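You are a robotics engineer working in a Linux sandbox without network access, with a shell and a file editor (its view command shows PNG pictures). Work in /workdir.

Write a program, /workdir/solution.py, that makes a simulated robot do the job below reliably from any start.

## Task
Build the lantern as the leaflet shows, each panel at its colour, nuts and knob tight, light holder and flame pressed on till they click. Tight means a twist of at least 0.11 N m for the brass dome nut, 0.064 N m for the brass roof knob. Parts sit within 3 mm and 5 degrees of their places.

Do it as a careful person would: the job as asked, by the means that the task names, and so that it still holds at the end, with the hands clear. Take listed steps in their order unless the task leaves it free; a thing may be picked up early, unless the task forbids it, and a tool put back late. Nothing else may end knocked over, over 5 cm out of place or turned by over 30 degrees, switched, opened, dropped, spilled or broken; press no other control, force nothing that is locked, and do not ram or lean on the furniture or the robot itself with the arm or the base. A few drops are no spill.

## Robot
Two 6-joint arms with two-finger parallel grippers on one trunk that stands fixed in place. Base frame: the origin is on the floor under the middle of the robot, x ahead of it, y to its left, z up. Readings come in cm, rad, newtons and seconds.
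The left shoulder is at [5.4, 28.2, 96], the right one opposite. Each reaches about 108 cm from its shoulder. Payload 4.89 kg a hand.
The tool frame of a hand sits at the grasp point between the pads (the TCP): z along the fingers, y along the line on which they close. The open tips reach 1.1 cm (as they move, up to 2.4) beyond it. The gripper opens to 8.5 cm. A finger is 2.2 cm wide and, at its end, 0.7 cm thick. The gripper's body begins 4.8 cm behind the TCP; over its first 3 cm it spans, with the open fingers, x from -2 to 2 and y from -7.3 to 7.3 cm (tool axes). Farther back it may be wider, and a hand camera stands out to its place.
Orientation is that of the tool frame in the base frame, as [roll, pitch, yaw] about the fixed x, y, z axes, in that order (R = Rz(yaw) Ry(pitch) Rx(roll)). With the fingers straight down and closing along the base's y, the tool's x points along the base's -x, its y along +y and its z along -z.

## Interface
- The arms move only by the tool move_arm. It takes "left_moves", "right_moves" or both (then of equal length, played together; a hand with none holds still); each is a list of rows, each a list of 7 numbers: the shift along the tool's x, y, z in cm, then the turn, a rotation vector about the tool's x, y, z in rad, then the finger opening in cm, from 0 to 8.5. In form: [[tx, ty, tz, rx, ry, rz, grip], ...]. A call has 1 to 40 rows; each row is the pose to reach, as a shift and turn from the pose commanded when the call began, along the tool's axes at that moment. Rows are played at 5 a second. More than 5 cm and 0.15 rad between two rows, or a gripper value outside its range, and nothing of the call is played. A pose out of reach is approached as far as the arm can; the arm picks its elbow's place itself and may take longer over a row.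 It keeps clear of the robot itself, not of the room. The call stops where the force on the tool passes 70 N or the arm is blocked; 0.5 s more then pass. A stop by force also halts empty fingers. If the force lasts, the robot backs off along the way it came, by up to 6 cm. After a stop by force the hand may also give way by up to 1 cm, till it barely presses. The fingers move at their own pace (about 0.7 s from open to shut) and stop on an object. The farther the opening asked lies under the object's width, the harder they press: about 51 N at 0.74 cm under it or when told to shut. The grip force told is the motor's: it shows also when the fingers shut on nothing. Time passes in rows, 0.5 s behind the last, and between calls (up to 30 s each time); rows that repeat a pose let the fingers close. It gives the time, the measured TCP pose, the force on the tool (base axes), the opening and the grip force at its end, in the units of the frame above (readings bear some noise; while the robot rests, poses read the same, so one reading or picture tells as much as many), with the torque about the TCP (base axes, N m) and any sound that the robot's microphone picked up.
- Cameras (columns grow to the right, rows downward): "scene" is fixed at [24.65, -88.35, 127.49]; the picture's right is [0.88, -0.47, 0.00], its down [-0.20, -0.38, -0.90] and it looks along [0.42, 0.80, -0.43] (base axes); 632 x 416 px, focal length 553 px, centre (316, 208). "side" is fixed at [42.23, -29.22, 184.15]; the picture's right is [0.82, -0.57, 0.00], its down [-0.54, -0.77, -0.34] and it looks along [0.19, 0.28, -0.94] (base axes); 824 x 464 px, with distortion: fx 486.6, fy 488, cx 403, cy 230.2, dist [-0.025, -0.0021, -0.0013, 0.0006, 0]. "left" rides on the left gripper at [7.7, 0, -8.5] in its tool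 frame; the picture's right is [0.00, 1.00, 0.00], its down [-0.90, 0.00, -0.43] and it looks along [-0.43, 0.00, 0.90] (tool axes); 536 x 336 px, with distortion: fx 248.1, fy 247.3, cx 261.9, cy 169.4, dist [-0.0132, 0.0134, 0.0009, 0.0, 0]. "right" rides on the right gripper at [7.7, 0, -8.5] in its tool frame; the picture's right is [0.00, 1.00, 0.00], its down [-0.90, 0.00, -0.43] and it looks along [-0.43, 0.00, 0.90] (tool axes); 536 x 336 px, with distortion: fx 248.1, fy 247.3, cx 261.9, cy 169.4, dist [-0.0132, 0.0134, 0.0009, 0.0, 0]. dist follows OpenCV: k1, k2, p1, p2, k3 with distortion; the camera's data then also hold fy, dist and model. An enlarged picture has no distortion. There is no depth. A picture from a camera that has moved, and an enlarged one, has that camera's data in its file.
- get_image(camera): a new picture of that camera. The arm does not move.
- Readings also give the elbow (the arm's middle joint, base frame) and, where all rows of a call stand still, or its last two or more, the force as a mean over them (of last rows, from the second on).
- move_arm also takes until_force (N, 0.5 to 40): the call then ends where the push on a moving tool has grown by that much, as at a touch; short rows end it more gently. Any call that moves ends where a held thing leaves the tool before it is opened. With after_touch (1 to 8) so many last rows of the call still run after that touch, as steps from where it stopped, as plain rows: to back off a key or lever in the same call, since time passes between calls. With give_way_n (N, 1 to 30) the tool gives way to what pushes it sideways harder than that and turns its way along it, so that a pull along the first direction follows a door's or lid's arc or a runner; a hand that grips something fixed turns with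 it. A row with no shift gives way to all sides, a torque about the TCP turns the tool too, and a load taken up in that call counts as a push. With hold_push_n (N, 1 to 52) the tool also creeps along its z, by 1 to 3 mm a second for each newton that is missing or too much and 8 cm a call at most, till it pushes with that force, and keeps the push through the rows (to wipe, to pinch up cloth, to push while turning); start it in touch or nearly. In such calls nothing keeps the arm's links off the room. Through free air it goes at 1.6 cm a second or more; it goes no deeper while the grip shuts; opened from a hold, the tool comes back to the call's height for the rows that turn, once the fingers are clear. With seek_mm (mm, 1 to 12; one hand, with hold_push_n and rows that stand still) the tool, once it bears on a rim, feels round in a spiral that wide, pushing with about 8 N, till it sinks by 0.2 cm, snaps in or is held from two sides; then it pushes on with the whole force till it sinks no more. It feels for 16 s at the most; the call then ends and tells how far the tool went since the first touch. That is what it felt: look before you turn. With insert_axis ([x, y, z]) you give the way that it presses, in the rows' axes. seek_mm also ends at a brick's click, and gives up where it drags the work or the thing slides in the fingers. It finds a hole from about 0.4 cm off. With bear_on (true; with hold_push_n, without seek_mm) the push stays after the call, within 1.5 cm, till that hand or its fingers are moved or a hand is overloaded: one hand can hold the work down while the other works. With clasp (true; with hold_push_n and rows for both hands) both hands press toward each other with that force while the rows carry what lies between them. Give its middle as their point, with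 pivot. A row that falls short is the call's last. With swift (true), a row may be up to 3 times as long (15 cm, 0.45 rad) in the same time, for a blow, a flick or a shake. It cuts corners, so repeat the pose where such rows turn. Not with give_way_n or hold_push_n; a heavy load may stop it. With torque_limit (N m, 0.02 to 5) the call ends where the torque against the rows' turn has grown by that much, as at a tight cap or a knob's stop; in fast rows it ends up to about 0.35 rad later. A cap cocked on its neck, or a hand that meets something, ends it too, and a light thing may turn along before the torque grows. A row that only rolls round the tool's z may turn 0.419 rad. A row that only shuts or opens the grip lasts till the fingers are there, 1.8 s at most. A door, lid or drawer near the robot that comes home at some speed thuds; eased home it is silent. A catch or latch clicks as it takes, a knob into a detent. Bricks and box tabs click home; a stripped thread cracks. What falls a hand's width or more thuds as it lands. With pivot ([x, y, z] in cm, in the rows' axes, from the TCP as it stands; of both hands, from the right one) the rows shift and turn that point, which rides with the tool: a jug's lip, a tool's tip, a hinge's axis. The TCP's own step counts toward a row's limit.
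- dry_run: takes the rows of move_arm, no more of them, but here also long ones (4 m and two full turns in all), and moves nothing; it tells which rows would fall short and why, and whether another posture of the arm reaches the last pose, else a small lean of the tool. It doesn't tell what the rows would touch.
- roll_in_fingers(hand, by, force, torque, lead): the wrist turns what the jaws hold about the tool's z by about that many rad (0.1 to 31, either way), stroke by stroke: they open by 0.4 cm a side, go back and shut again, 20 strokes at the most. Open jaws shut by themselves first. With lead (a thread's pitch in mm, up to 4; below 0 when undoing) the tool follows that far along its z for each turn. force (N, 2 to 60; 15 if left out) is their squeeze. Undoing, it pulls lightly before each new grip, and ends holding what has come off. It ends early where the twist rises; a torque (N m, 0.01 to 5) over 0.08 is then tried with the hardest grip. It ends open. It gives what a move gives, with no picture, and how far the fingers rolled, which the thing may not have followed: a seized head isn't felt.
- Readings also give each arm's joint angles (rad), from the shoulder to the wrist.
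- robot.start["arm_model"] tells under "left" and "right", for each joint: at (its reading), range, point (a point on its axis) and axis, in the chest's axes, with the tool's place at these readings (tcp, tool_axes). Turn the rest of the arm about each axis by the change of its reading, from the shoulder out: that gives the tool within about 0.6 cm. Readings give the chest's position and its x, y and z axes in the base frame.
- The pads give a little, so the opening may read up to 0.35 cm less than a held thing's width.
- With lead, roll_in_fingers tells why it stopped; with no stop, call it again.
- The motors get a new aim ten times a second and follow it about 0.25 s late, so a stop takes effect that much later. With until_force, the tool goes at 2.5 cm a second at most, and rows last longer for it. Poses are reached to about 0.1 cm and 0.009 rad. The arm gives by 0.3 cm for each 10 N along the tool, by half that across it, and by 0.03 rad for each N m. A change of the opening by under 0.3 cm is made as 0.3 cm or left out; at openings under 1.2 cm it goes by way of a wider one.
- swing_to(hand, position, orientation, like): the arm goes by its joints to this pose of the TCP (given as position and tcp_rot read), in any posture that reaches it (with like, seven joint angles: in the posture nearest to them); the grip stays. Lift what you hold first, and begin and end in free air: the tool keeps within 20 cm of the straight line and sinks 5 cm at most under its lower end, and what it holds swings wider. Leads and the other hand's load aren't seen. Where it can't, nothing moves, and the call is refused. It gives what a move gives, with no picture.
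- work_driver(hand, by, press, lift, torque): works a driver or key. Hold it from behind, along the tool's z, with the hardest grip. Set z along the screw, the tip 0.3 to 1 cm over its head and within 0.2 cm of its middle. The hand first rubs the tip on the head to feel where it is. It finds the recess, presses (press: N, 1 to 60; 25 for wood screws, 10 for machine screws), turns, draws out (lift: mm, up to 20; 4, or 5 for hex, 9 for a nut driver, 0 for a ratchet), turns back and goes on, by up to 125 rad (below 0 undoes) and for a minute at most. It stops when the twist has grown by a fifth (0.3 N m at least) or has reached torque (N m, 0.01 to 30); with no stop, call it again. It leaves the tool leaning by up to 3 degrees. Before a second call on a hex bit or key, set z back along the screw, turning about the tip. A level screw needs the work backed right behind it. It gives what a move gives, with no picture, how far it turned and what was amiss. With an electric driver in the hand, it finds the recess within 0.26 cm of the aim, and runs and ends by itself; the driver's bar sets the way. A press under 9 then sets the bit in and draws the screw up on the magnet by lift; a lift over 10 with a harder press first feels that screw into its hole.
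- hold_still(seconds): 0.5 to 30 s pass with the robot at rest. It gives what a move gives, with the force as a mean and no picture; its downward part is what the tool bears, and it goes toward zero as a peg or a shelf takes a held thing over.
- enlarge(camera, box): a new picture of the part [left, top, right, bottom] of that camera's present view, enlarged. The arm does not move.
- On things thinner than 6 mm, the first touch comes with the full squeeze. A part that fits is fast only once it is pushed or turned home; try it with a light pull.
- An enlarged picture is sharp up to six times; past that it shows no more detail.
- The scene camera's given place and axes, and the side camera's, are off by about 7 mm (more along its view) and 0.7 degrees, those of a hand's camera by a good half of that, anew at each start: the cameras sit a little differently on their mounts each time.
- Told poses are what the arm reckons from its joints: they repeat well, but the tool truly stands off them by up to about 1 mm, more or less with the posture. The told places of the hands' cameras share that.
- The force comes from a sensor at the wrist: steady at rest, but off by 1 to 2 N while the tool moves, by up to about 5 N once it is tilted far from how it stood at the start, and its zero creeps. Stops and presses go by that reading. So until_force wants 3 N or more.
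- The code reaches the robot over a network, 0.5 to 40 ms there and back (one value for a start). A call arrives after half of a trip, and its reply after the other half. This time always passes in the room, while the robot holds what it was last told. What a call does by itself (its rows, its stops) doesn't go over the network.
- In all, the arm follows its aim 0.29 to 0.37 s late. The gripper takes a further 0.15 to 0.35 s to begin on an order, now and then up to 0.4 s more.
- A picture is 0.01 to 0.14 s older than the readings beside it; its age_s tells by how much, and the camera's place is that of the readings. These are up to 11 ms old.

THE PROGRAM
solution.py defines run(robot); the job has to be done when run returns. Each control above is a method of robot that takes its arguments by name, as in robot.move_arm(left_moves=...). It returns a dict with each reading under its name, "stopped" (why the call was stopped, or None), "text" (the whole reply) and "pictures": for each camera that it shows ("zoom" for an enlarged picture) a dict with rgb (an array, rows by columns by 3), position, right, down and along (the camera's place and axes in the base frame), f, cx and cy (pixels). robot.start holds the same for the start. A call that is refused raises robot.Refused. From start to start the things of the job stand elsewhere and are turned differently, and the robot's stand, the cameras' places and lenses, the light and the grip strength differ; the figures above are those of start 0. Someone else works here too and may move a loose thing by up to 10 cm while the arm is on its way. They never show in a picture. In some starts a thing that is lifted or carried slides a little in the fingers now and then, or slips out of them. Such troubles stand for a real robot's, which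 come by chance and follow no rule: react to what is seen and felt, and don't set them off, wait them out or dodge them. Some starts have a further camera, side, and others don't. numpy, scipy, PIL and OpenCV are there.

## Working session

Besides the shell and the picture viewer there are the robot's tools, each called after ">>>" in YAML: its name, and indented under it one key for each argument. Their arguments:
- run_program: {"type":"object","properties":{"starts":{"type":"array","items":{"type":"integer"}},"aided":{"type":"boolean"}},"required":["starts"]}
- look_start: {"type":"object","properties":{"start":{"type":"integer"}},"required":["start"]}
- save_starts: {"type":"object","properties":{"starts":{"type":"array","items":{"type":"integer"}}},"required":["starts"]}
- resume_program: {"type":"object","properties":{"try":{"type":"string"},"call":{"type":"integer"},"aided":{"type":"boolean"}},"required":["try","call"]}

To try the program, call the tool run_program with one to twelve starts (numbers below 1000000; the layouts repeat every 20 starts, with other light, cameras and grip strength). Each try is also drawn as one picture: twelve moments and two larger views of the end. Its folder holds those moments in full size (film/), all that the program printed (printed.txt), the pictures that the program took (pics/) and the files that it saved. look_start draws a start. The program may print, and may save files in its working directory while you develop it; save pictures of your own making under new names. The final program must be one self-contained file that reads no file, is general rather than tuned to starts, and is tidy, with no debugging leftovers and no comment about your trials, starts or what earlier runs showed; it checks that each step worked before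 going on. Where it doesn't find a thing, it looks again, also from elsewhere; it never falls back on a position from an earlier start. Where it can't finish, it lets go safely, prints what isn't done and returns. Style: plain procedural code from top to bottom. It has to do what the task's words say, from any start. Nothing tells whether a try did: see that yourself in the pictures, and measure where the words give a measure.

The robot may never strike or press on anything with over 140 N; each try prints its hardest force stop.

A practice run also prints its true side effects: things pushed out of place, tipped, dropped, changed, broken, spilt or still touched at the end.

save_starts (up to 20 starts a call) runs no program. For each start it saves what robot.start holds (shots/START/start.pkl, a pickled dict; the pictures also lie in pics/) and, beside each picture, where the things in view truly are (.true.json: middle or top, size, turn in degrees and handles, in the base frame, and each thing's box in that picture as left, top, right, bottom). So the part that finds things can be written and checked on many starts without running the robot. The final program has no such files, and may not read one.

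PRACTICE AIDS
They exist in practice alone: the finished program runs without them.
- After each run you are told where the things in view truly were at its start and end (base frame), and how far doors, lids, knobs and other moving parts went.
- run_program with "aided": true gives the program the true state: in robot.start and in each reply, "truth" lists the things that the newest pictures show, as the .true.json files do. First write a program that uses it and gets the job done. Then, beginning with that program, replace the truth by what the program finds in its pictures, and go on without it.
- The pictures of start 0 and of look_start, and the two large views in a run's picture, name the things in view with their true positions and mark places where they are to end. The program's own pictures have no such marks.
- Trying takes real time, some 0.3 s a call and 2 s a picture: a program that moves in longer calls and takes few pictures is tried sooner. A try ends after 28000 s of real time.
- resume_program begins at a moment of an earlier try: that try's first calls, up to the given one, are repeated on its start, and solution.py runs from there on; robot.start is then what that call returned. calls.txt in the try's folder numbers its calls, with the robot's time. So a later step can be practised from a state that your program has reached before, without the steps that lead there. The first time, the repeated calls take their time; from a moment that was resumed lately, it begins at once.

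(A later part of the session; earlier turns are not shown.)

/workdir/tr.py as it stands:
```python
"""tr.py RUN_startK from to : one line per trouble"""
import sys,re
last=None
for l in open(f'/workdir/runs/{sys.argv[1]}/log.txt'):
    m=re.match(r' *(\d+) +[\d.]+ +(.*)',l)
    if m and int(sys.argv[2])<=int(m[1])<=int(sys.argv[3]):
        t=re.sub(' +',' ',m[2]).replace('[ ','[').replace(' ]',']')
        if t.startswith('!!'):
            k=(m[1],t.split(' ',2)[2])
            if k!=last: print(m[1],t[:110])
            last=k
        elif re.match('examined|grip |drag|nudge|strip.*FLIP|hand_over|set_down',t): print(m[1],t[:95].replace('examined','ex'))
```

```bash
cd /workdir && cat src/steps.py
```

```text
# ---------------------------------------------------------------- the lantern

SHOWS = 0.27                            # so much of a thing's outline has to show for it to count as seen


def on_base(z, xy=(0, 0, 0), yaw=0.0):
    return S['base'] @ frame(xy + z * UP, rz(yaw))


def post_place(a, z=BASE_FLOOR):
    """Pose of the post that is turned by a on the base, so that its grooves face its neighbours."""
    return on_base(z, rz(a) @ (-5, 5, 0), a)


def all_round(T, turns):
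    return [T @ M for M in standing(turns)]


def record(kind, T):
    S['done'].append((kind, inv(S['base']) @ T))
    S['built'] += [apply(inv(S['base']) @ T, piece) for piece in pieces_of(kind)]


def sight(wanted, hand='right'):
    """Measures things on the lantern, given as (kind, expected pose), from opposite sides. Gives (share, pose, views) for each."""
    targets = [(apply(T, POST_HEIGHT * UP), 2.2) if kind == 'post' else (middle(kind, T), size_of(kind) + 0.8) for kind, T in wanted]
    over = np.mean([point for point, _ in targets], 0)
    ahead = bearing(over - S['shoulder', hand])
    views = []
    for yaw in sorted((ahead + 1.4, ahead - 1.7), key=lambda a: abs(wrap(a - bearing(-S['aim', hand][:3, 0])))):
        travel(hand, above(hand, raised(down(over, yaw), 6)), grip=None if S['held', hand] else 8.5)
        views.append([look(hand, point, radius) for point, radius in targets])
    return [(*measure(kind, T, pair, FIRM if kind != 'post' else (0.3, 0.3, 0.15, 0.004, 0.004, 0.08)), pair)
            for (kind, T), pair in zip(wanted, zip(*views))]


def refined(*wanted, hand='right'):
    """The poses of things on the lantern: as they are seen, or else as they are expected."""
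    return [P if share > SHOWS else T for (_, T), (share, P, _) in zip(wanted, sight(wanted, hand))]


def rod_tops(corners):
    return [T[:3, 3] for T in refined(*[('rod', on_base(ROD_TOP, c)) for c in corners])]


def landmark():
    """The part that shows best where the lantern stands, and its height."""
    return ('top', POST_TOP) if any(kind == 'frame' for kind, _ in S['done']) else ('base', 0.0)


def find_lantern():
    """Measures anew where the lantern stands. Returns how far it has moved."""
    (kind, z), before = landmark(), S['base']
    (share, T, views), = sight([(kind, on_base(z))])
    if share < 0.6:
        searched, = sight([(kind, examine(kind, on_base(z), 11)[1])])
        tries = (share + 0.1, T), measure(kind, on_base(z), views, LOOSE, COARSE), searched, (SHOWS + 0.1, on_base(z))
        T = max(tries, key=lambda t: t[0])[1]
    yaw = bearing(before[:3, 0])
    S['base'] = frame(vec(*T[:2, 3], before[2, 3]), rz(yaw + wrap(bearing(T[:3, 0]) - yaw, QUARTER)))
    return max(norm(apply(S['base'], c) - apply(before, c)) for c in CORNERS)


def seems_unmoved(hand):
    kind, z = landmark()
    share, T = measure(kind, on_base(z), [look(hand, on_base(z)[:3, 3], 10)], FIRM)
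    return share > SHOWS and norm((T - on_base(z))[:2, 3]) < 0.4


def was_left_at(T):
    """Whether the part in question last left the fingers about over T."""
    return S['last'] is not None and not carrier() and norm((S['last'] - T)[:2, 3]) < 4


def is_there(kind, T, leeway=0.33):
    """Looks whether the part that last left the fingers sits at T."""
    share, P, views = sight([(kind, T)])[0] if was_left_at(T) else (0.0, T, None)
    if share < (0.42 if kind == 'light' else SHOWS):
        return False
    S['last'] = P = by_notches(P, views) if kind == 'post' else P
    miss = middle(kind, P) - middle(kind, T)
    square = kind not in ('post', 'frame', 'roof') or abs(wrap(bearing(P[:3, 0]) - bearing(T[:3, 0]))) < 0.3
    return square and norm(miss[:2]) < 0.45 and abs(miss[2]) < leeway and P[2, 2] > 0.997


def handiest(poses, width, hand='right'):
    """Of these tool poses, the one that leaves the hand and its wrist the most room."""
    tall = obstacles()
    poses = [G for G in poses if reachable(hand, G)]
    if not poses:
        raise Trouble('the hand cannot get to the place on the lantern')
    return min(poses, key=lambda G: abs(posture(hand, G)[2]) - 0.3 * posture(hand, G)[0] - 3 * min(clearance(hand, G, width, tall), 2.5))


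def hover(goals):
    """Brings the load to whichever of these poses, just over its seat, suits the hand best. Returns the tool's pose."""
    hand = carrier()
    kind, H = S['held', hand][0], check_hold(hand)
    G = handiest([raised(T @ inv(H), 2.5) for T in goals], opening(hand) + 1.2, hand)
    travel(hand, above(hand, G))
    if kind != 'frame' and not seems_unmoved(hand):
        if find_lantern() > 0.3:
            raise Trouble('the lantern has been moved')
        travel(hand, above(hand, G))
    G = bring(hand, raised(G, -2.5) @ H)
    if not is_ready(hand, *S['held', hand], goals):
        raise Trouble('the %s has slid in the fingers' % kind)
    short = lower(hand, 2.5)
    return raised(G, short + 0.4) if short > 0.2 else G


def enter(G, depth, push=3.0):
    """Lowers the load from G by depth. Where it lands on a rim, it pecks at places further and further round."""
    hand = carrier()
    kind, H = S['held', hand]
    spread, wide = (0.6 if kind in SIDES else 1, 1, 1), kind in ('frame', 'roof', *SIDES)
    for k in range(25):
        far, twist = 0.06 * k ** 0.5, wide * wrap(1.5 * k + S['attempt'], 2.4)
        there = G @ H @ frame(far * np.cos(twist) * level(2.4 * k + S['attempt']) * spread, rz(far * np.sin(twist) / size_of(kind))) @ inv(H)
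        go(hand, at_height(S['aim', hand], G[2, 3]), there)
        settle(hand, there)
        if lower(hand, S['aim', hand][2, 3] - G[2, 3] + depth, push, 0.12) < 0.2:
            return
    raise Trouble('the %s does not go in' % kind)


def seat(T, inward=0.0):
    """Lowers the load until it rests, which should be at the height of T. If it stops short, it is wiggled."""
    hand = carrier()
    kind, H = S['held', hand]

    def left():
        return (tcp(hand) @ H)[2, 3] - T[2, 3]

    if left() > 2.0:
        lower(hand, left() - 1.5, 8.0, 0.45)
    towards = inward * unit((S['base'][:3, 3] - tcp(hand)[:3, 3]) * (1, 1, 0) + 1e-9)
    for twist in (0.0, 0.04, -0.08, 0.04):
        play(hand, [shifted(S['aim', hand], np.r_[towards + 0.1 * UP, 0, 0, twist * (kind == 'post')])] * 2)
        lower(hand, left() + 0.6, 5.0, 0.15)
        if left() < 0.25:
            break
    if left() > 1.0 + 0.25 * np.ptp(corners_of(kind)[:, 2]):
        raise Trouble('the %s does not go down to its place' % kind)


def leave(kind, T):
    let_go('right')
    if not is_there(kind, T):
        raise Trouble('the %s does not sit at its place' % kind)


def press(T, width, pushes, turns=4):
    """Presses on the point T with the fingertips, harder and harder, till it clicks. Returns how far above T they end."""
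    G = handiest([P @ tips_at((0, 0, 0), 0, 0, width) for P in all_round(T, turns)], width)
    travel('right', raised(G, 4.0), grip=width)
    settle('right', raised(G, 4.0))
    touched = lower('right', S['aim', 'right'][2, 3] - G[2, 3] + 0.6, 5.0, 0.2) > 0.2
    for push in pushes:
        if touched and tcp('right')[2, 3] - G[2, 3] > -1.4 and not S['clicked']:
            yielding = frame(0.015 * force('right') * (1, 1, 0)) @ S['aim', 'right']
            play('right', [yielding] * 10, hold_push_n=push)
    high = tcp('right')[2, 3] - G[2, 3]
    ease('right')
    if width:
        set_fingers('right', 1.6)       # lest they hold what has come between them
    go('right', raised(S['aim', 'right'], 2.0))
    return high


def click_home(kind, T, top, width):
    if not S['clicked']:
        press(raised(T, top), width, (12, 22, 32, 42, 50))
    if not (S['clicked'] and is_there(kind, T)):
        raise Trouble('the %s does not click home' % kind)
    record(kind, T)


def put_holder():
    if not (S['clicked'] or is_there('holder', on_base(BASE_FLOOR + 0.1))):
        find_lantern()
        goals = all_round(on_base(2.8), 24)
        fetch('holder', goals)
        enter(hover(goals), 0.75, 10.0)
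        lower('right', 0.8, 4.0, 0.15)
        let_go('right')
    click_home('holder', on_base(BASE_FLOOR), 0.5, 1.3)


def draw_near():
    """Slides the lantern, by the holder, as far as it takes for the right hand to reach over all four rods."""
    tops = [down(on_base(ROD_TOP + 13.5, c)[:3, 3]) for c in CORNERS]
    way = next((d for d in np.arange(0, 9, 0.5) if all(posture('right', frame((-d, 0, 0)) @ T)[0] > 0.7 for T in tops)), 9)
    if way > 0.5:
        width, height = GRIPS['holder']
        G = handiest([on_base(BASE_FLOOR) @ tips_at(height * UP, a, 0, width) for a in SIDES.values()], width + 1.2)
        travel('right', raised(G, 2.0), grip=width + 1.2)
        if lower('right', 2.0) > 0.3:
            raise Trouble('something is in the way of the fingers at the holder')
        set_fingers('right', 0.0)
        go('right', frame((-way, 0, 0)) @ S['aim', 'right'], step=0.4)
        S['base'] = frame((-way, 0, 0)) @ S['base']
        set_fingers('right', width + 1.2)
        find_lantern()


def put_light():
    if not is_there('light', on_base(2.3)):
        goals = all_round(raised(flatten(*refined(('holder', on_base(BASE_FLOOR)))), 1.8), 24)
        fetch('light', goals)
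        enter(hover(goals), 0.95)
        lower('right', 0.9, 4.0, 0.15)
        leave('light', on_base(2.3))
    record('light', on_base(2.3))


def put_flame():
    T = flatten(*refined(('light', on_base(2.3))))
    if not (S['clicked'] or is_there('flame', on_base(4.85))):
        goals = all_round(raised(T, 3.45), 24)
        fetch('flame', goals)
        enter(hover(goals), 0.85, 10.0)
        lower('right', 0.7, 4.0, 0.15)
        let_go('right')
    click_home('flame', frame(vec(*T[:2, 3], on_base(4.68)[2, 3]), S['base'][:3, :3]), 2.05, 0.7)


def put_post(a):
    if not is_there('post', post_place(a)):
        goals = [frame(rod_tops([rz(a) @ (-5, 5, 0)])[0] + 0.4 * UP, post_place(a)[:3, :3])]
        fetch('post', goals)
        enter(hover(goals), 1.2)
        seat(post_place(a), 0.05)
        leave('post', post_place(a))
    record('post', post_place(a))


def grooves(hand, a):
    """The poses of a panel just over the grooves on the side that faces a. Each hand measures them for itself."""
    posts = refined(('post', post_place(a - QUARTER)), ('post', post_place(a + np.pi)), hand=hand)
    ends = apply(posts[0], (0.85, 0, POST_HEIGHT)), apply(posts[1], (0, -0.85, POST_HEIGHT))
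    return all_round(frame((ends[0] + ends[1]) / 2 + 0.4 * UP, rz(bearing(ends[0] - ends[1]) - QUARTER)), 2)


def put_panel(colour):
    a = SIDES[colour]
    place = on_base(BASE_FLOOR, 5 * level(a), a)
    if not was_left_at(place):
        hands = [carrier()] if carrier() else [hand for hand in ('right', 'left') if posture(hand, down(place[:3, 3] + 20 * UP))[0] > -10]
        goals = {hand: grooves(hand, a) for hand in hands}
        fetch(colour, goals[hands[0]])
        enter(hover(goals.get(carrier()) or grooves(carrier(), a)), 1.2)
        seat(place)
        let_go(carrier())
    elif not is_there(colour, place, 0.6):
        S['last'] = frame(4.5 * level(bearing(place[:3, 0]))) @ place
        raise Trouble('the %s panel is not in its grooves' % colour)
    if abs(press(raised(place, PANEL_HEIGHT), 0.0, (10,), 2)) > 0.33:
        S['last'] = frame(4.5 * level(bearing(place[:3, 0]))) @ place
        raise Trouble('the %s panel does not sit at its place' % colour)
    record(colour, place)


def square_posts():
    """Turns back any post that the panels have twisted, holding it by the strip of its top that is outside them."""
    for _ in range(3):
        find_lantern()
        posts = zip(SIDES.values(), refined(*[('post', post_place(a)) for a in SIDES.values()]))
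        twisted = [(a, T) for a, T in posts if abs(wrap(bearing(T[:3, 0]) - bearing(post_place(a)[:3, 0]), QUARTER)) > 0.045]
        if not twisted:
            return
        for a, T in twisted:
            square = frame(T[:3, 3], post_place(a)[:3, :3])
            G = handiest([square @ tips_at((*xy, POST_HEIGHT - 1.0), yaw + b, 0, 2.2)
                          for xy, yaw in (((0, 1.55), QUARTER), ((-1.55, 0), 0)) for b in (0, np.pi)], 3.0)
            travel('right', raised(G, 3.5), grip=3.0)
            settle('right', raised(G, 3.5))
            if lower('right', 3.5) < 0.3:
                set_fingers('right', 2.0)
                set_fingers('right', 3.0)


def put_frame():
    if not is_there('frame', on_base(POST_TOP)):
        tops = np.array(rod_tops(CORNERS))
        arms = (tops - tops.mean(0)) @ (1, 1j, 0) / (np.array(CORNERS) @ (1, 1j, 0))
        goals = all_round(frame(tops.mean(0) + 0.4 * UP, rz(np.angle(arms.mean()))), 4)
        fetch('frame', goals)
        enter(hover(goals), 1.2)
        seat(on_base(POST_TOP))
        leave('frame', on_base(POST_TOP))
    record('frame', on_base(POST_TOP))


def screw_on(kind, T, top, torque):
    """Sets a nut or knob on the thread that ends at top, and turns it down to T until it is tight."""
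    width, height = GRIPS[kind]
    seated = frame(vec(*top[:2], T[2, 3])) @ tips_at((height + 0.05) * UP, 0, 0, width)
    if is_there(kind, raised(T, 0.25), 0.5):
        G = handiest([shifted(seated, (0, 0, 0.25, 0, 0, a)) for a in np.arange(12) * np.pi / 6], width + 1.2)
        travel('right', raised(G, 2.5), grip=width + 1.2)
        lower('right', 2.5)
    else:
        goals = all_round(frame(top + 0.4 * UP), 12)
        fetch(kind, goals)
        settle('right', hover(goals))
        lower('right', 1.6, 3.0, 0.1)
        part_with('right')
    for _ in range(7):
        before = tcp('right')
        reply = note(S['robot'].roll_in_fingers(hand='right', by=13, force=15, torque=torque, lead=0.8))
        S['aim', 'right'], S['grip', 'right'] = tcp('right'), opening('right')
        if reply['stopped']:
            break
        lower('right', tcp('right')[2, 3] - max(before[2, 3] - 0.16, seated[2, 3]), 3.0, 0.1)
        settle('right', before)
    if 'torque asked for' not in (reply['stopped'] or '') or not is_there(kind, T):
        raise Trouble('the %s does not go tight' % kind)
    record(kind, T)


def put_nut(corner):
    screw_on('nut', on_base(FRAME_TOP, corner), rod_tops([corner])[0], 0.16)


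def put_roof():
    if not is_there('roof', on_base(ROOF_FOOT)):
        goals = all_round(raised(flatten(*refined(('frame', on_base(POST_TOP)))), 1.4), 4)
        fetch('roof', goals)
        enter(hover(goals), 0.95)
        seat(on_base(ROOF_FOOT))
        leave('roof', on_base(ROOF_FOOT))
    record('roof', on_base(ROOF_FOOT))


def put_knob():
    screw_on('knob', on_base(ROOF_FOOT + 3.96), refined(('roof', on_base(ROOF_FOOT)))[0][:3, 3] + 4.85 * UP, 0.1)


# ---------------------------------------------------------------- the job

def back_off():
    """Opens empty fingers and lifts the hands. If both are empty, the lantern is measured anew, as it may have been pushed."""
    for hand in ('right', 'left'):
        if not S['held', hand] and S['grip', hand] < opening(hand) + 0.1:
            let_go(hand)
        go(hand, above(hand, S['aim', hand]))
    if 'leaflet' in S and not carrier():
        find_lantern()


def persist(step, *arguments):
    """Does a step. When it goes wrong, the hands back off and it begins again from where things now are."""
    S.update(last=None, failed=[], clicked=False)
    troubles = []
    while len(troubles) < 16 and sum('not to be found' in trouble for trouble in troubles) < 2:
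        S['attempt'] = len(troubles)
        try:
            if troubles:
                back_off()
            return step(*arguments)
        except (Trouble, S['robot'].Refused) as trouble:
            troubles.append(str(trouble))
    raise Trouble(troubles[-1])


def get_bearings():
    S['base'] = calibrate('right', 'base')
    S['leaflet'] = S['base'][:3, 3] + (14.5, 0, 0)
    take_stock(survey(*lookouts('roof')[0]), ['roof'])
    calibrate('left', 'post', S['base'][2, 3] + TRAY - TABLE)
    take_stock(survey(*lookouts('post')[0]), ['post', *SIDES])


def stand_clear():
    """Puts down whatever a hand still holds, and takes both hands away from the lantern."""
    if carrier() and S['width', carrier()] > 7:
        hand_over(carrier(), [])
    if carrier():
        set_down(carrier())
    park('left')
    park('right')


JOB = [('finding the base', get_bearings), ('light holder', put_holder), ('drawing the base near', draw_near),
       ('tea light', put_light), ('flame', put_flame),
       *[('post', put_post, a) for a in (-QUARTER, np.pi, 0.0, QUARTER)],
       *[(colour + ' panel', put_panel, colour) for colour in ('blue', 'yellow', 'pink', 'green')],
       ('squaring the posts', square_posts), ('top frame', put_frame),
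       *[('nut', put_nut, CORNERS[k]) for k in (0, 3, 1, 2)], ('roof', put_roof), ('knob', put_knob)]


def run(robot):
    begin(robot)
    for number, (_, step, *arguments) in enumerate(JOB):
        try:
            persist(step, *arguments)
        except Trouble as trouble:
            print('Stopped: %s. Not done: %s.' % (trouble, ', '.join(name for name, *_ in JOB[number:])))
            break
    else:
        print('The lantern is built.')
    try:
        persist(stand_clear)
    except Trouble as trouble:
        print('The hands could not be taken away: %s.' % trouble)
```

```bash
cd /workdir && cat src/parts.py; python3 tr.py 025_start66 100 420 | cut -c1-220; echo; python3 tr.py 025_start68 90 460 | cut -c1-220
```

```text
# ---------------------------------------------------------------- the parts
# A model is a list of (surface, convex pieces, pieces that hide them); z runs up from the part's foot.

TABLE, TRAY = 74.0, 74.6                                    # about where things stand
GROUND = (TABLE + TRAY) / 2
BASE_FLOOR, ROD_TOP, POST_HEIGHT, PANEL_HEIGHT, STRIP_HEIGHT = 1.8, 15.7, 12.0, 11.9, 0.9
POST_TOP = BASE_FLOOR + POST_HEIGHT
FRAME_TOP = POST_TOP + 1.0
ROOF_FOOT = FRAME_TOP - 0.74
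CORNERS = [vec(5, 5, 0), vec(5, -5, 0), vec(-5, 5, 0), vec(-5, -5, 0)]
SIDES = {'blue': 0.0, 'pink': QUARTER, 'yellow': np.pi, 'green': -QUARTER}      # where each colour's tab faces
RODS = [lathe([(0.3, BASE_FLOOR), (0.3, ROD_TOP)], c, 8) for c in CORNERS]


def turned(piece, a):
    return piece @ rz(a).T


RIM = [turned(box((6.2, 7.0), 7.0, (0.4, 2.25)), a) for a in SIDES.values()]


def standing(turns=1, span=2 * np.pi):
    return [frame(R=rz(a)) for a in np.arange(turns) * span / turns]


def part_models():
    tab = np.r_[box((6.22, 7.03), 2.0, (2.25, 2.25)), box((7.03, 7.03), 2.0, (1.5, 1.5))]
    top = (POST_HEIGHT, POST_HEIGHT)
    notches = [box((0.5, 1.3), 0.3, top), box(0.3, (-1.3, -0.5), top)]
    models = {
        'base': [('wood', [box(7, 7, (0.4, 2.22))], RODS)] + [(c, [turned(tab, a)], RODS) for c, a in SIDES.items()],
        'holder': [('brass', [lathe([(2.26, 1.3)])], []), ('hole', [lathe([(0.47, 0.3)], sides=16)], [])],
        'light': [('white', [lathe([(1.9, 0), (1.9, 2.3), (1.82, 2.38)])], [])],
        'flame': [('orange', [lathe([(0.62, 0), (0.62, 0.85), (0.65, 1.25), (0.4, 2.0), (0.05, 2.6)], sides=16)], [])],
        'rod': [('steel', [lathe([(0.26, -1.2), (0.26, -0.06), (0.205, 0)], sides=24)], [lathe([(0.4, -1.5), (0.4, -1.0)], sides=8)])],
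        'post': [('wood', [box(1.1, 1.1, (0, POST_HEIGHT))], notches),
                 ('hole', [lathe([(0.32, POST_HEIGHT)], sides=16), box((0.59, 1.1), 0.21, top),
                           box(0.21, (-1.1, -0.59), top)], [box((1, 1.3), 0.4, top), box(0.4, (-1.3, -1), top)])],
        'top': [('wood', [box(7, 7, (0, 1))], [])],
        'frame': [('wood', [turned(box((3.19, 7), (-7, 3.19), (0, 1)), a) for a in SIDES.values()], []),
                  ('hole', [lathe([(0.35, 1)], c, 16) for c in CORNERS], [])],
        'nut': [('brass', [lathe([(0.876, 0), (0.876, 1.15), (0.75, 1.52), (0.4, 1.72), (0.05, 1.8)], sides=24)], [])],
        'roof': [('black', [np.r_[box(3.69, 3.69, (0.74, 0.98)), box(1.18, 1.18, (2.75, 2.75))],
                            box(1.18, 1.18, (2.75, 3.96))], [])],
        'knob': [('brass', [lathe([(0.76, 0), (0.76, 1.06)], sides=24),
                            lathe([(0.7, 1.15), (1.1, 1.5), (1.1, 2.4), (0.9, 2.7), (0.55, 2.85)], sides=24)], [])]}
    models.update({colour: [(colour, [box(0.15, 4.3, (STRIP_HEIGHT, PANEL_HEIGHT))], [])] for colour in SIDES})
    return models


MODELS = part_models()
UNSEEN = {'holder': [lathe([(2.25, 0), (2.25, 1.38)])], 'roof': [box(3.1, 3.1, (0, 0.74)), lathe([(0.28, 3.96), (0.28, 4.85)], sides=8)],
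          'light': [lathe([(0.25, 2.38), (0.25, 3.05)], sides=8)],
          **dict.fromkeys(SIDES, [box(0.15, 4.3, (0, STRIP_HEIGHT))])}      # pieces whose outline is of no use


def pieces_of(kind):
    return [piece for _, pieces, _ in MODELS[kind] for piece in pieces] + UNSEEN.get(kind, [])


def corners_of(kind):
    return np.concatenate(pieces_of(kind))


def middle(kind, T):
    points = corners_of(kind)
    return apply(T, (points.min(0) + points.max(0)) / 2)


def size_of(kind):
    return norm(np.ptp(corners_of(kind), axis=0)) / 2


def lowest(kind, T):
    return apply(T, corners_of(kind))[:, 2].min()


def turned_over(kind, T):
    """The pose, end for end, in which the part shows about the same outline as at T."""
    z = np.concatenate(MODELS[kind][0][1])[:, 2]
    return T @ frame((z.min() + z.max()) * UP, np.diag([1.0, -1.0, -1.0]))


def lying(kind, tilts=(0.0,), turns=16, span=2 * np.pi, spin=0.0):
    """Poses of a part on its side, its head raised by each of the tilts."""
    tipped = [rot([0, QUARTER - tilt, 0]) @ rot([spin, 0, 0]) for tilt in tilts]
    return [T @ frame(-(corners_of(kind) @ R.T)[:, 2].min() * UP, R) for R in tipped for T in standing(turns, span)]


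# How parts are laid out, how else they may lie after a fall, and how they may lean on something.
STANDING = {'base': standing(36), 'top': standing(12, QUARTER), 'frame': standing(12, QUARTER), 'post': standing(6, QUARTER),
            'roof': standing(9, QUARTER), **{kind: standing() for kind in ('holder', 'light', 'flame', 'nut', 'knob')},
            **{colour: [frame(R=rz(QUARTER)) @ T for T in standing(24, np.pi)] for colour in SIDES}}
LYING = {'flame': lying('flame', [-0.1]), 'nut': lying('nut', turns=12), 'knob': lying('knob', [0.19])}
FALLEN = {'light': lying('light', (0, -1.22), 12), 'post': lying('post', [0], 20, np.pi), 'roof': lying('roof', [-0.75], 24),
          'knob': lying('knob', [-QUARTER], 1), **{colour: lying(colour, [0], 20, np.pi) for colour in SIDES}}
ON_EDGE = {colour: lying(colour, [QUARTER], 24, np.pi, QUARTER) for colour in SIDES}
PROPPED = {'post': lying('post', (0.25, 0.5, 0.8, 1.1, 1.35), 32),
           **{colour: [T for spin in (0, QUARTER) for T in lying(colour, (0.3, 0.6, 0.9, 1.25), 30, spin=spin)] for colour in SIDES}}
GRAIN = {'base': 0.35, 'top': 0.3, 'frame': 0.25, 'roof': 0.3, 'holder': 0.2, 'light': 0.2, 'post': 0.2, 'nut': 0.12,
         'knob': 0.12, 'flame': 0.12, **dict.fromkeys(SIDES, 0.3)}      # the detail at which each part is searched for
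114 ex light q 1.87 [74.78 -37.51 74.75] yaw 0.5 tilt 0.0
114 grip right [74.78 -37.51 77.99] z [0. 0. -1.] x [-0.71 0.7 0.] w 3.8 5.199999999999999
153 ex flame q 1.60 [75.05 -40.86 75.35] yaw -156.8 tilt 89.3
153 grip right [74.74 -42.36 77.45] z [0.06 0.3 -0.95] x [-0.2 -0.93 -0.3] w 1.28 2.679999999999999
159 !! take the flame is no longer where it was seen
178 ex flame q 0.00 [75.05 -40.86 74.94] yaw -156.8 tilt 89.3
184 ex flame q 1.68 [77.8 -46.26 75.14] yaw -85.9 tilt 83.3
184 grip right [78.39 -47.39 77.21] z [-0.09 0.18 -0.98] x [0.45 -0.87 -0.2] w 1.28 2.6799999999999
194 set_down right
196 !! set_down the flame slipped out of the fingers
223 ex flame q 0.00 [68.1 -38.52 74.84] yaw 1.7 tilt 0.0
227 ex flame q 0.00 [73.38 -33.22 80.03] yaw 154.8 tilt 75.0
243 ex flame q 0.00 [87.27 36.35 75.07] yaw 22.5 tilt 95.7
247 ex flame q 0.00 [83.56 29.12 75.07] yaw -157.5 tilt 95.7
259 ex flame q 0.00 [86.3 32.08 75.07] yaw -45.0 tilt 95.7
263 ex flame q 0.00 [86.44 29.31 75.07] yaw 67.5 tilt 95.7
267 ex flame q 0.00 [83.84 26.44 75.07] yaw -67.5 tilt 95.7
275 ex flame q 0.00 [84.91 32.41 75.07] yaw -45.0 tilt 95.7
281 ex flame q 0.00 [83.58 30.26 75.07] yaw 90.0 tilt 95.7
285 ex flame q 0.00 [88.46 27.57 74.3] yaw 0.0 tilt 0.0
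292 ex flame q 0.00 [65.89 -32.82 74.76] yaw 3.2 tilt 0.0
298 ex flame q 0.00 [68.09 -38.51 74.85] yaw 1.0 tilt 0.0
308 ex flame q 0.00 [73.38 -33.22 80.03] yaw 154.8 tilt 75.0
323 ex flame q 0.00 [85.42 35.54 75.07] yaw -157.5 tilt 95.7
327 ex flame q 0.00 [85.27 29.44 75.07] yaw -0.0 tilt 95.7
331 ex flame q 0.00 [86.45 30.95 75.07] yaw 45.0 tilt 95.7
341 ex flame q 0.00 [86.44 32.43 75.07] yaw -22.5 tilt 95.7
345 ex flame q 0.00 [86.42 29.48 75.07] yaw 67.5 tilt 95.7
349 ex flame q 0.00 [84.48 26.65 75.07] yaw -45.0 tilt 95.7
355 ex flame q 0.00 [83.54 28.75 75.07] yaw 180.0 tilt 95.7
359 ex flame q 0.00 [83.51 32.28 75.07] yaw 90.0 tilt 95.7
363 ex flame q 0.00 [87.23 35.44 75.07] yaw 22.5 tilt 95.7
369 ex flame q 0.00 [82.04 31.36 75.07] yaw 90.0 tilt 95.7
375 ex flame q 0.00 [84.56 25.56 75.07] yaw -45.0 tilt 95.7
379 ex flame q 0.00 [87.61 29.67 74.3] yaw 0.0 tilt 0.0
386 ex flame q 0.00 [68.09 -28.52 74.78] yaw 1.4 tilt 0.0
390 ex flame q 0.00 [65.89 -32.82 74.8] yaw -0.0 tilt 0.0
390 !! locate the flame is not to be found
410 ex flame q 0.00 [68.08 -38.52 74.85] yaw -1.5 tilt 0.0
420 ex flame q 0.00 [73.38 -33.22 80.03] yaw 154.8 tilt 75.0

109 ex light q 1.87 [75.52 -29.16 74.62] yaw -2.1 tilt 0.0
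109 grip right [75.52 -29.16 77.86] z [0. 0. -1.] x [-1. 0.04 0.] w 3.8 5.199999999999999
146 ex flame q 1.59 [79.93 -36.06 75.1] yaw -162.8 tilt 88.7
146 grip right [79.14 -37.29 77.15] z [0.29 -0.03 -0.96] x [-0.95 0.08 -0.29] w 2.6 4.0
158 set_down right
175 ex flame q 1.51 [81.09 -53.41 74.76] yaw 38.8 tilt 96.9
175 grip right [79.27 -53.39 76.72] z [0.43 -0.01 -0.9] x [-0.9 0.01 -0.43] w 1.28 2.67999999999999
183 set_down right
201 ex flame q 0.00 [88.04 -62.45 74.31] yaw -54.1 tilt 0.0
213 ex flame q 0.00 [88.04 -62.45 76.34] yaw -54.1 tilt 0.0
231 ex flame q 0.00 [81.6 35.4 75.07] yaw -157.5 tilt 95.7
235 ex flame q 0.00 [83.48 41.88 75.07] yaw -157.5 tilt 95.7
239 ex flame q 0.00 [83.29 42.25 75.07] yaw 67.5 tilt 95.7
251 ex flame q 0.00 [82.23 39.05 75.07] yaw 180.0 tilt 95.7
255 ex flame q 0.00 [81.85 33.31 75.07] yaw -157.5 tilt 95.7
259 ex flame q 0.00 [84.48 37.17 74.3] yaw 0.0 tilt 0.0
266 ex flame q 0.00 [84.7 41.4 75.07] yaw 45.0 tilt 95.7
272 ex flame q 0.00 [80.66 36.83 75.07] yaw -90.0 tilt 95.7
276 ex flame q 0.00 [81.03 31.09 75.07] yaw -67.5 tilt 95.7
280 ex flame q 0.00 [80.66 37.74 75.07] yaw 90.0 tilt 95.7
286 ex flame q 0.00 [81.39 34.76 74.3] yaw 0.0 tilt 0.0
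290 ex flame q 0.00 [84.94 36.91 75.07] yaw -22.5 tilt 95.7
294 ex flame q 0.00 [85.92 35.37 75.07] yaw -67.5 tilt 95.7
303 ex flame q 0.00 [67.83 -18.76 74.67] yaw 1.0 tilt 0.0
307 ex flame q 0.00 [67.13 -25.68 74.66] yaw 1.6 tilt 0.0
312 ex flame q 0.00 [88.04 -62.45 74.31] yaw -54.1 tilt 0.0
324 ex flame q 0.00 [88.04 -62.45 76.34] yaw -54.1 tilt 0.0
340 ex flame q 0.00 [75.06 -36.44 75.14] yaw 100.3 tilt 77.7
349 ex flame q 0.00 [83.55 41.81 75.07] yaw -157.5 tilt 95.7
354 ex flame q 0.00 [82.63 35.51 74.3] yaw 0.0 tilt 0.0
358 ex flame q 0.00 [84.34 37.1 75.07] yaw 45.0 tilt 95.7
372 ex flame q 0.00 [84.24 38.83 75.07] yaw -0.0 tilt 95.7
376 ex flame q 0.00 [83.66 34.05 75.07] yaw 22.5 tilt 95.7
380 ex flame q 0.00 [84.27 36.7 75.07] yaw -90.0 tilt 95.7
386 ex flame q 0.00 [82. 35.13 75.07] yaw 180.0 tilt 95.7
390 ex flame q 0.00 [84.69 41.41 75.07] yaw 45.0 tilt 95.7
397 ex flame q 0.00 [67.83 -18.78 74.65] yaw 0.7 tilt 0.0
406 ex flame q 0.00 [80.71 36.8 75.07] yaw -90.0 tilt 95.7
410 ex flame q 0.53 [80.31 34.15 76.27] yaw 106.3 tilt 96.4
414 ex flame q 0.00 [80.71 37.59 75.07] yaw 90.0 tilt 95.7
420 ex flame q 0.00 [81.39 34.83 74.3] yaw 0.0 tilt 0.0
424 ex flame q 0.00 [85.81 32.82 75.07] yaw 67.5 tilt 95.7
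428 ex flame q 0.00 [85.93 35.31 75.07] yaw -67.5 tilt 95.7
437 ex flame q 0.00 [67.86 -18.76 74.6] yaw 0.1 tilt 0.0
441 ex flame q 0.00 [67.13 -25.7 74.61] yaw -0.0 tilt 0.0
441 !! locate the flame is not to be found
```

```bash
cd /workdir && python3 lg.py 025_start68 140 200 | cut -c1-240; ls runs/025_start68 | head -5; cat dev/picmap.py; cat lastex.py | head -30
```

```text
 140 250.6 meas #35 light n2 sh 0.63 [75.7 -5. 76.22] yaw -3.4 tilt 0.1 
 140 250.6 -> is_there 0.0
 140 250.6 locate flame
 142 253.3 detect flame z74.3 0.69(80,-38)t95 0.34(80,-36)t95 0.25(69,-30)
 146 260.7 meas #36 flame n2 sh 0.28 [79.89 -36.58 74.29] yaw 1.0 tilt 0.2 ag 0.59
 146 260.7 meas #37 flame n2 sh 0.89 [79.93 -36.06 75.1] yaw -162.8 tilt 88.7 ag 0.69
 146 260.7 meas #38 nut n2 sh 0.22 [79.86 -36.84 74.5] yaw -1.1 tilt 0.4 ag 0.43
 146 260.7 meas #39 nut n2 sh 0.20 [80.22 -37.72 75.26] yaw 88.3 tilt 88.4 ag 0.43
 146 260.7 meas #40 knob n2 sh 0.11 [79.37 -37.17 73.48] yaw -0.8 tilt 1.1 ag 0.28
 146 260.7 meas #41 knob n2 sh 0.14 [80.3 -37.25 76.99] yaw -179.1 tilt 179.0 ag 0.25
 146 260.7 examined flame q 1.59 [79.93 -36.06 75.1] yaw -162.8 tilt 88.7
 146 260.7 take flame
 146 260.7 grip right [79.14 -37.29 77.15] z [0.29 -0.03 -0.96] x [-0.95 0.08 -0.29] w 2.6 4.0
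 151 265.7 meas #42 flame n1 sh 0.93 [80.02 -36.12 75.12] yaw -95.4 tilt 88.8 
 151 265.7 meas #43 flame n4 sh 0.72 [79.93 -36.12 75.19] yaw -94.9 tilt 89.0 
 156 271.9 move r {u3.0} [79.13 -37.29 77.27] F [0.4 -0.2 0.6] w 4.0 | 
 158 275.8 move r {u4.0} [79.11 -37.29 80.31] F [0.2 -0.3 -0.5] w 2.55 | 
 158 275.8 set_down right
 159 275.8 hold #44 r flame fits 1 sh 0.62 d [0. -0. 0.01] rot [-0. 0. -0.]
 159 275.8 free_place right
 159 275.8 -> free_place [81.12 -53.34 75.22] yaw 94.3 tilt 88.8
 162 283.7 bring right 0
 163 283.7 hold #45 r flame fits 1 sh 0.67 d [0. -0. 0.02] rot [-0. 0. 0.01]
 165 284.8 hold #46 r flame fits 1 sh 0.72 d [0. -0. 0.01] rot [-0. 0. 0.]
 166 285.9 -> bring [79.82 -53.29 77.45] yaw 90.6 tilt 179.9
 167 289.6 move r {u3.0} [79.85 -53.32 76.81] F [0.3 0.3 1.2] w 2.55 | s16 TOUCH
 169 292.4 locate flame
 175 303.4 meas #47 flame n2 sh 0.31 [80.53 -53.41 73.73] yaw 2.8 tilt 0.0 ag 0.61
 175 303.4 meas #48 flame n2 sh 0.77 [81.09 -53.41 74.76] yaw 38.8 tilt 96.9 ag 0.74
 175 303.4 meas #49 nut n2 sh 0.24 [80.3 -53.43 73.9] yaw 0.5 tilt 1.2 ag 0.47
 175 303.4 meas #50 nut n2 sh 0.23 [79.42 -52.99 74.99] yaw 145.9 tilt 91.7 ag 0.43
 175 303.4 meas #51 knob n2 sh 0.13 [80.02 -52.95 77.] yaw -178.2 tilt 179.8 ag 0.24
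 175 303.4 examined flame q 1.51 [81.09 -53.41 74.76] yaw 38.8 tilt 96.9
 175 303.4 take flame
 175 303.4 grip right [79.27 -53.39 76.72] z [0.43 -0.01 -0.9] x [-0.9 0.01 -0.43] w 1.28 2.6799999999999997
 180 308.3 meas #52 flame n1 sh 0.60 [80.98 -53.44 74.7] yaw -0.4 tilt 96.9 
 180 308.3 meas #53 flame n4 sh 0.50 [81.09 -53.44 74.63] yaw -2.1 tilt 96.9 
 181 310.4 move r {u3.0} [79.23 -53.4 76.59] F [0.4 -0.3 0.1] w 2.75 | 
 183 314.1 move r {u4.0} [79.23 -53.4 79.58] F [0.3 -0.6 -0.9] w 1.32 | 
 183 314.1 set_down right
 184 314.1 hold #63 r flame fits 10 sh 0.50 d [-0.13 -0. -0.17] rot [-0. 0.17 -0.]
 184 314.1 free_place right
 184 314.1 -> free_place [87.77 -62.36 74.62] yaw -54.0 tilt 2.0
 188 326.6 bring right 0
 189 326.6 hold #67 r flame fits 4 sh 0.56 d [0. 0. 0.] rot [0. -0. -0.]
 191 327.9 hold #68 r flame fits 1 sh 0.56 d [0. 0. -0.] rot [0. -0. -0.]
 192 329.0 -> bring [86.71 -60.89 76.51] yaw -54.1 tilt 119.7
 193 333.3 move r {u3.0} [86.94 -60.94 78.21] F [0.2 -1.4 -1.6] w 1.32 | the right forearm leant on something, up to 81 N hardest press of base, trunk or arm so far: 80 N stops so far: 1 s15 (right hand): the arm was blocked (fore
 194 334.9 move r {} [86.94 -60.94 78.21] F [0.4 -1.3 -1.8] w 2.49 | heard: thud, thud, thud, thud hardest press of base, trunk or arm so far: 80 N stops so far: 1
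 195 336.0 move r {} [85.11 -58.45 80.44] F [0.7 -1.2 -1.7] w 2.49 | hardest press of base, trunk or arm so far: 80 N stops so far: 1
 195 336.0 locate flame
 196 337.7 move r {} [84.96 -58.44 93.73] F [0.4 -1.6 -1.7] w 2.49 | hardest press of base, trunk or arm so far: 80 N stops so far: 1
 197 341.1 move r {} [88.01 -62.45 93.76] F [0.1 0.3 -0.5] w 8.51 | hardest press of base, trunk or arm so far: 80 N stops so far: 1
 198 342.2 move r {} [88.01 -62.44 93.41] F [-0.1 0. -0.4] w 8.51 | hardest press of base, trunk or arm so far: 80 N stops so far: 1
 200 345.5 move r {} [87.99 -62.43 93.36] F [0. 0. -0.8] w 8.51 | hardest press of base, trunk or arm so far: 80 N stops so far: 1
calls.txt
ck_blue.pkl
ck_flame.pkl
ck_frame.pkl
ck_green.pkl
import glob
def picfile(run,n):
    d=(glob.glob(f'/workdir/runs/{run}') or glob.glob(f'/workdir/runs/{run}*'))[0]
    c=[int(l.split()[0]) for l in open(d+'/calls.txt') if 'enlarge' in l]
    f=sorted(glob.glob(d+'/pics/*_zoom.png'),key=lambda x:int(x.split('/')[-1].split('_')[0]))
    return f[c.index(n)-len(c)]
"""lastex.py RUN_startK:call ... : the pictures of the last examine before that call -> /tmp/a.png"""
import sys,re,cv2,numpy as np,os
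exec(open('/workdir/dev/picmap.py').read())
T=[]
for a in sys.argv[1:]:
    run,c=a.split(':'); c=int(c)
    ex=[int(l.split()[0]) for l in open(f'/workdir/runs/{run}/log.txt') if ' examined ' in l and int(l.split()[0])<=c][-1]
    cs=[int(l.split()[0]) for l in open(f'/workdir/runs/{run}/calls.txt') if 'enlarge' in l and int(l.split()[0])<=ex][-int(os.environ.get('N',1)):]
    for n in cs:
        t=cv2.resize(cv2.imread(picfile(run,n)),(430,270)); cv2.putText(t,f'{run[4:]} {n}',(3,16),0,.55,(0,255,255),2); T.append(t)
C=min(3,len(T)); T+=[T[0]*0]*(-len(T)%C)
cv2.imwrite('/tmp/a.png',np.vstack([np.hstack(T[i:i+C]) for i in range(0,len(T),C)]))
```

```bash
cd /workdir && python3 lg.py 025_start66 150 232 | cut -c1-240
```

```text
 153 267.9 meas #46 flame n2 sh 0.25 [74.93 -41.36 74.39] yaw 0.6 tilt 0.2 ag 0.58
 153 267.9 meas #47 flame n2 sh 0.91 [75.05 -40.86 75.35] yaw -156.8 tilt 89.3 ag 0.69
 153 267.9 meas #48 nut n2 sh 0.20 [74.89 -41.68 74.77] yaw -1.8 tilt 0.4 ag 0.44
 153 267.9 meas #49 nut n2 sh 0.19 [74.25 -42.37 75.32] yaw 51.1 tilt 82.8 ag 0.44
 153 267.9 meas #50 knob n2 sh 0.11 [74.38 -41.81 73.47] yaw -1.5 tilt 1.0 ag 0.27
 153 267.9 meas #51 knob n2 sh 0.11 [75.26 -41.97 76.84] yaw -179.6 tilt 179.1 ag 0.29
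 153 267.9 examined flame q 1.60 [75.05 -40.86 75.35] yaw -156.8 tilt 89.3
 153 267.9 take flame
 153 267.9 grip right [74.74 -42.36 77.45] z [0.06 0.3 -0.95] x [-0.2 -0.93 -0.3] w 1.28 2.6799999999999997
 159 275.5 meas #52 flame n1 sh 0.00 [75.05 -40.86 75.35] yaw -101.8 tilt 89.3 
 159 275.5 !! take the flame is no longer where it was seen
 159 275.5 !! put_flame the flame is no longer where it was seen
 159 275.5 back_off
 169 290.9 meas #53 base n2 sh 0.85 [79.08 -12.56 74.05] yaw -0.2 tilt 0.0 
 169 290.9 -> find_lantern 0.02
 169 290.9 put_flame
 174 298.3 meas #54 light n2 sh 0.67 [79.05 -12.49 76.45] yaw -0.1 tilt 0.0 
 174 298.3 -> is_there 0.0
 174 298.3 locate flame
 178 304.2 examined flame q 0.00 [75.05 -40.86 74.94] yaw -156.8 tilt 89.3
 180 305.6 detect flame z74.3 0.73(78,-47)
 184 312.9 meas #55 flame n2 sh 0.22 [78.08 -46.8 74.58] yaw 0.0 tilt 1.3 ag 0.63
 184 312.9 meas #56 flame n2 sh 0.92 [77.8 -46.26 75.14] yaw -85.9 tilt 83.3 ag 0.76
 184 312.9 meas #57 nut n2 sh 0.16 [78.16 -47.01 74.71] yaw 0.3 tilt 0.6 ag 0.51
 184 312.9 meas #58 nut n2 sh 0.23 [78.17 -47.95 75.29] yaw 120.4 tilt 87.9 ag 0.51
 184 312.9 meas #59 knob n2 sh 0.10 [77.8 -47.49 73.53] yaw -0.2 tilt 0.2 ag 0.29
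 184 312.9 meas #60 knob n2 sh 0.09 [78.72 -47.03 77.24] yaw -179.2 tilt 179.1 ag 0.26
 184 312.9 examined flame q 1.68 [77.8 -46.26 75.14] yaw -85.9 tilt 83.3
 184 312.9 take flame
 184 312.9 grip right [78.39 -47.39 77.21] z [-0.09 0.18 -0.98] x [0.45 -0.87 -0.2] w 1.28 2.6799999999999997
 190 321.5 meas #61 flame n1 sh 0.74 [77.73 -46.25 75.23] yaw -62.4 tilt 83.4 
 190 321.5 meas #62 flame n4 sh 0.63 [77.76 -46.31 75.29] yaw -62.2 tilt 83.4 
 192 324.5 move r {u3.0} [78.4 -47.5 77.33] F [0.4 -0.4 1.4] w 2.68 | 
 194 328.5 move r {u4.0} [78.36 -47.49 80.33] F [0.7 -0.3 0.6] w 1.33 | 
 194 328.5 set_down right
 195 328.5 hold #66 r flame fits 4 sh 0.25 d [-0. -0. -0.02] rot [-0. -0. -0.]
 195 328.5 free_place right
 195 328.5 -> free_place [72.55 -33.61 74.72] yaw 126.0 tilt 11.4
 196 333.9 move r {} [73.37 -34.8 81.88] F [1.5 0.6 3.9] w 0.0 | s23 (right hand): the held thing left the tool; the commanded pose is now the measured one
 196 333.9 !! set_down the flame slipped out of the fingers
 196 333.9 !! put_flame the flame slipped out of the fingers
 196 333.9 back_off
 206 350.4 meas #67 base n2 sh 0.86 [79.09 -12.54 74.06] yaw -0.1 tilt 0.0 
 206 350.4 -> find_lantern 0.02
 206 350.4 put_flame
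 211 357.7 meas #68 light n2 sh 0.69 [79.07 -12.5 76.4] yaw -0.1 tilt 0.0 
 211 357.7 -> is_there 0.0
 211 357.7 locate flame
 213 361.1 detect flame z74.3 0.41(69,-37)
 218 372.2 detect flame z74.3 0.49(69,-37)
 223 382.4 meas #69 flame n2 sh 0.72 [69.17 -36.77 74.76] yaw -1.4 tilt 0.4 ag 0.23
 223 382.4 meas #70 nut n2 sh 0.53 [68.1 -38.46 74.84] yaw 1.7 tilt 2.7 ag 0.82
 223 382.4 meas #71 nut n2 sh 0.34 [68.76 -38.94 75.1] yaw 138.7 tilt 84.3 ag 0.77
 223 382.4 meas #72 knob n2 sh 0.15 [68.27 -38.38 74.15] yaw 1.6 tilt 0.9 ag 0.35
 223 382.4 meas #73 knob n2 sh 0.18 [69.18 -36.71 75.54] yaw 64.0 tilt 108.1 ag 0.43
 223 382.4 meas #74 knob n2 sh 0.15 [68.03 -38.54 76.58] yaw -179.5 tilt 179.2 ag 0.52
 223 382.4 examined flame q 0.00 [68.1 -38.52 74.84] yaw 1.7 tilt 0.0
 227 389.4 examined flame q 0.00 [73.38 -33.22 80.03] yaw 154.8 tilt 75.0
 229 391.1 detect flame z74.3 0.27(69,-37) 0.26(68,-38)
```

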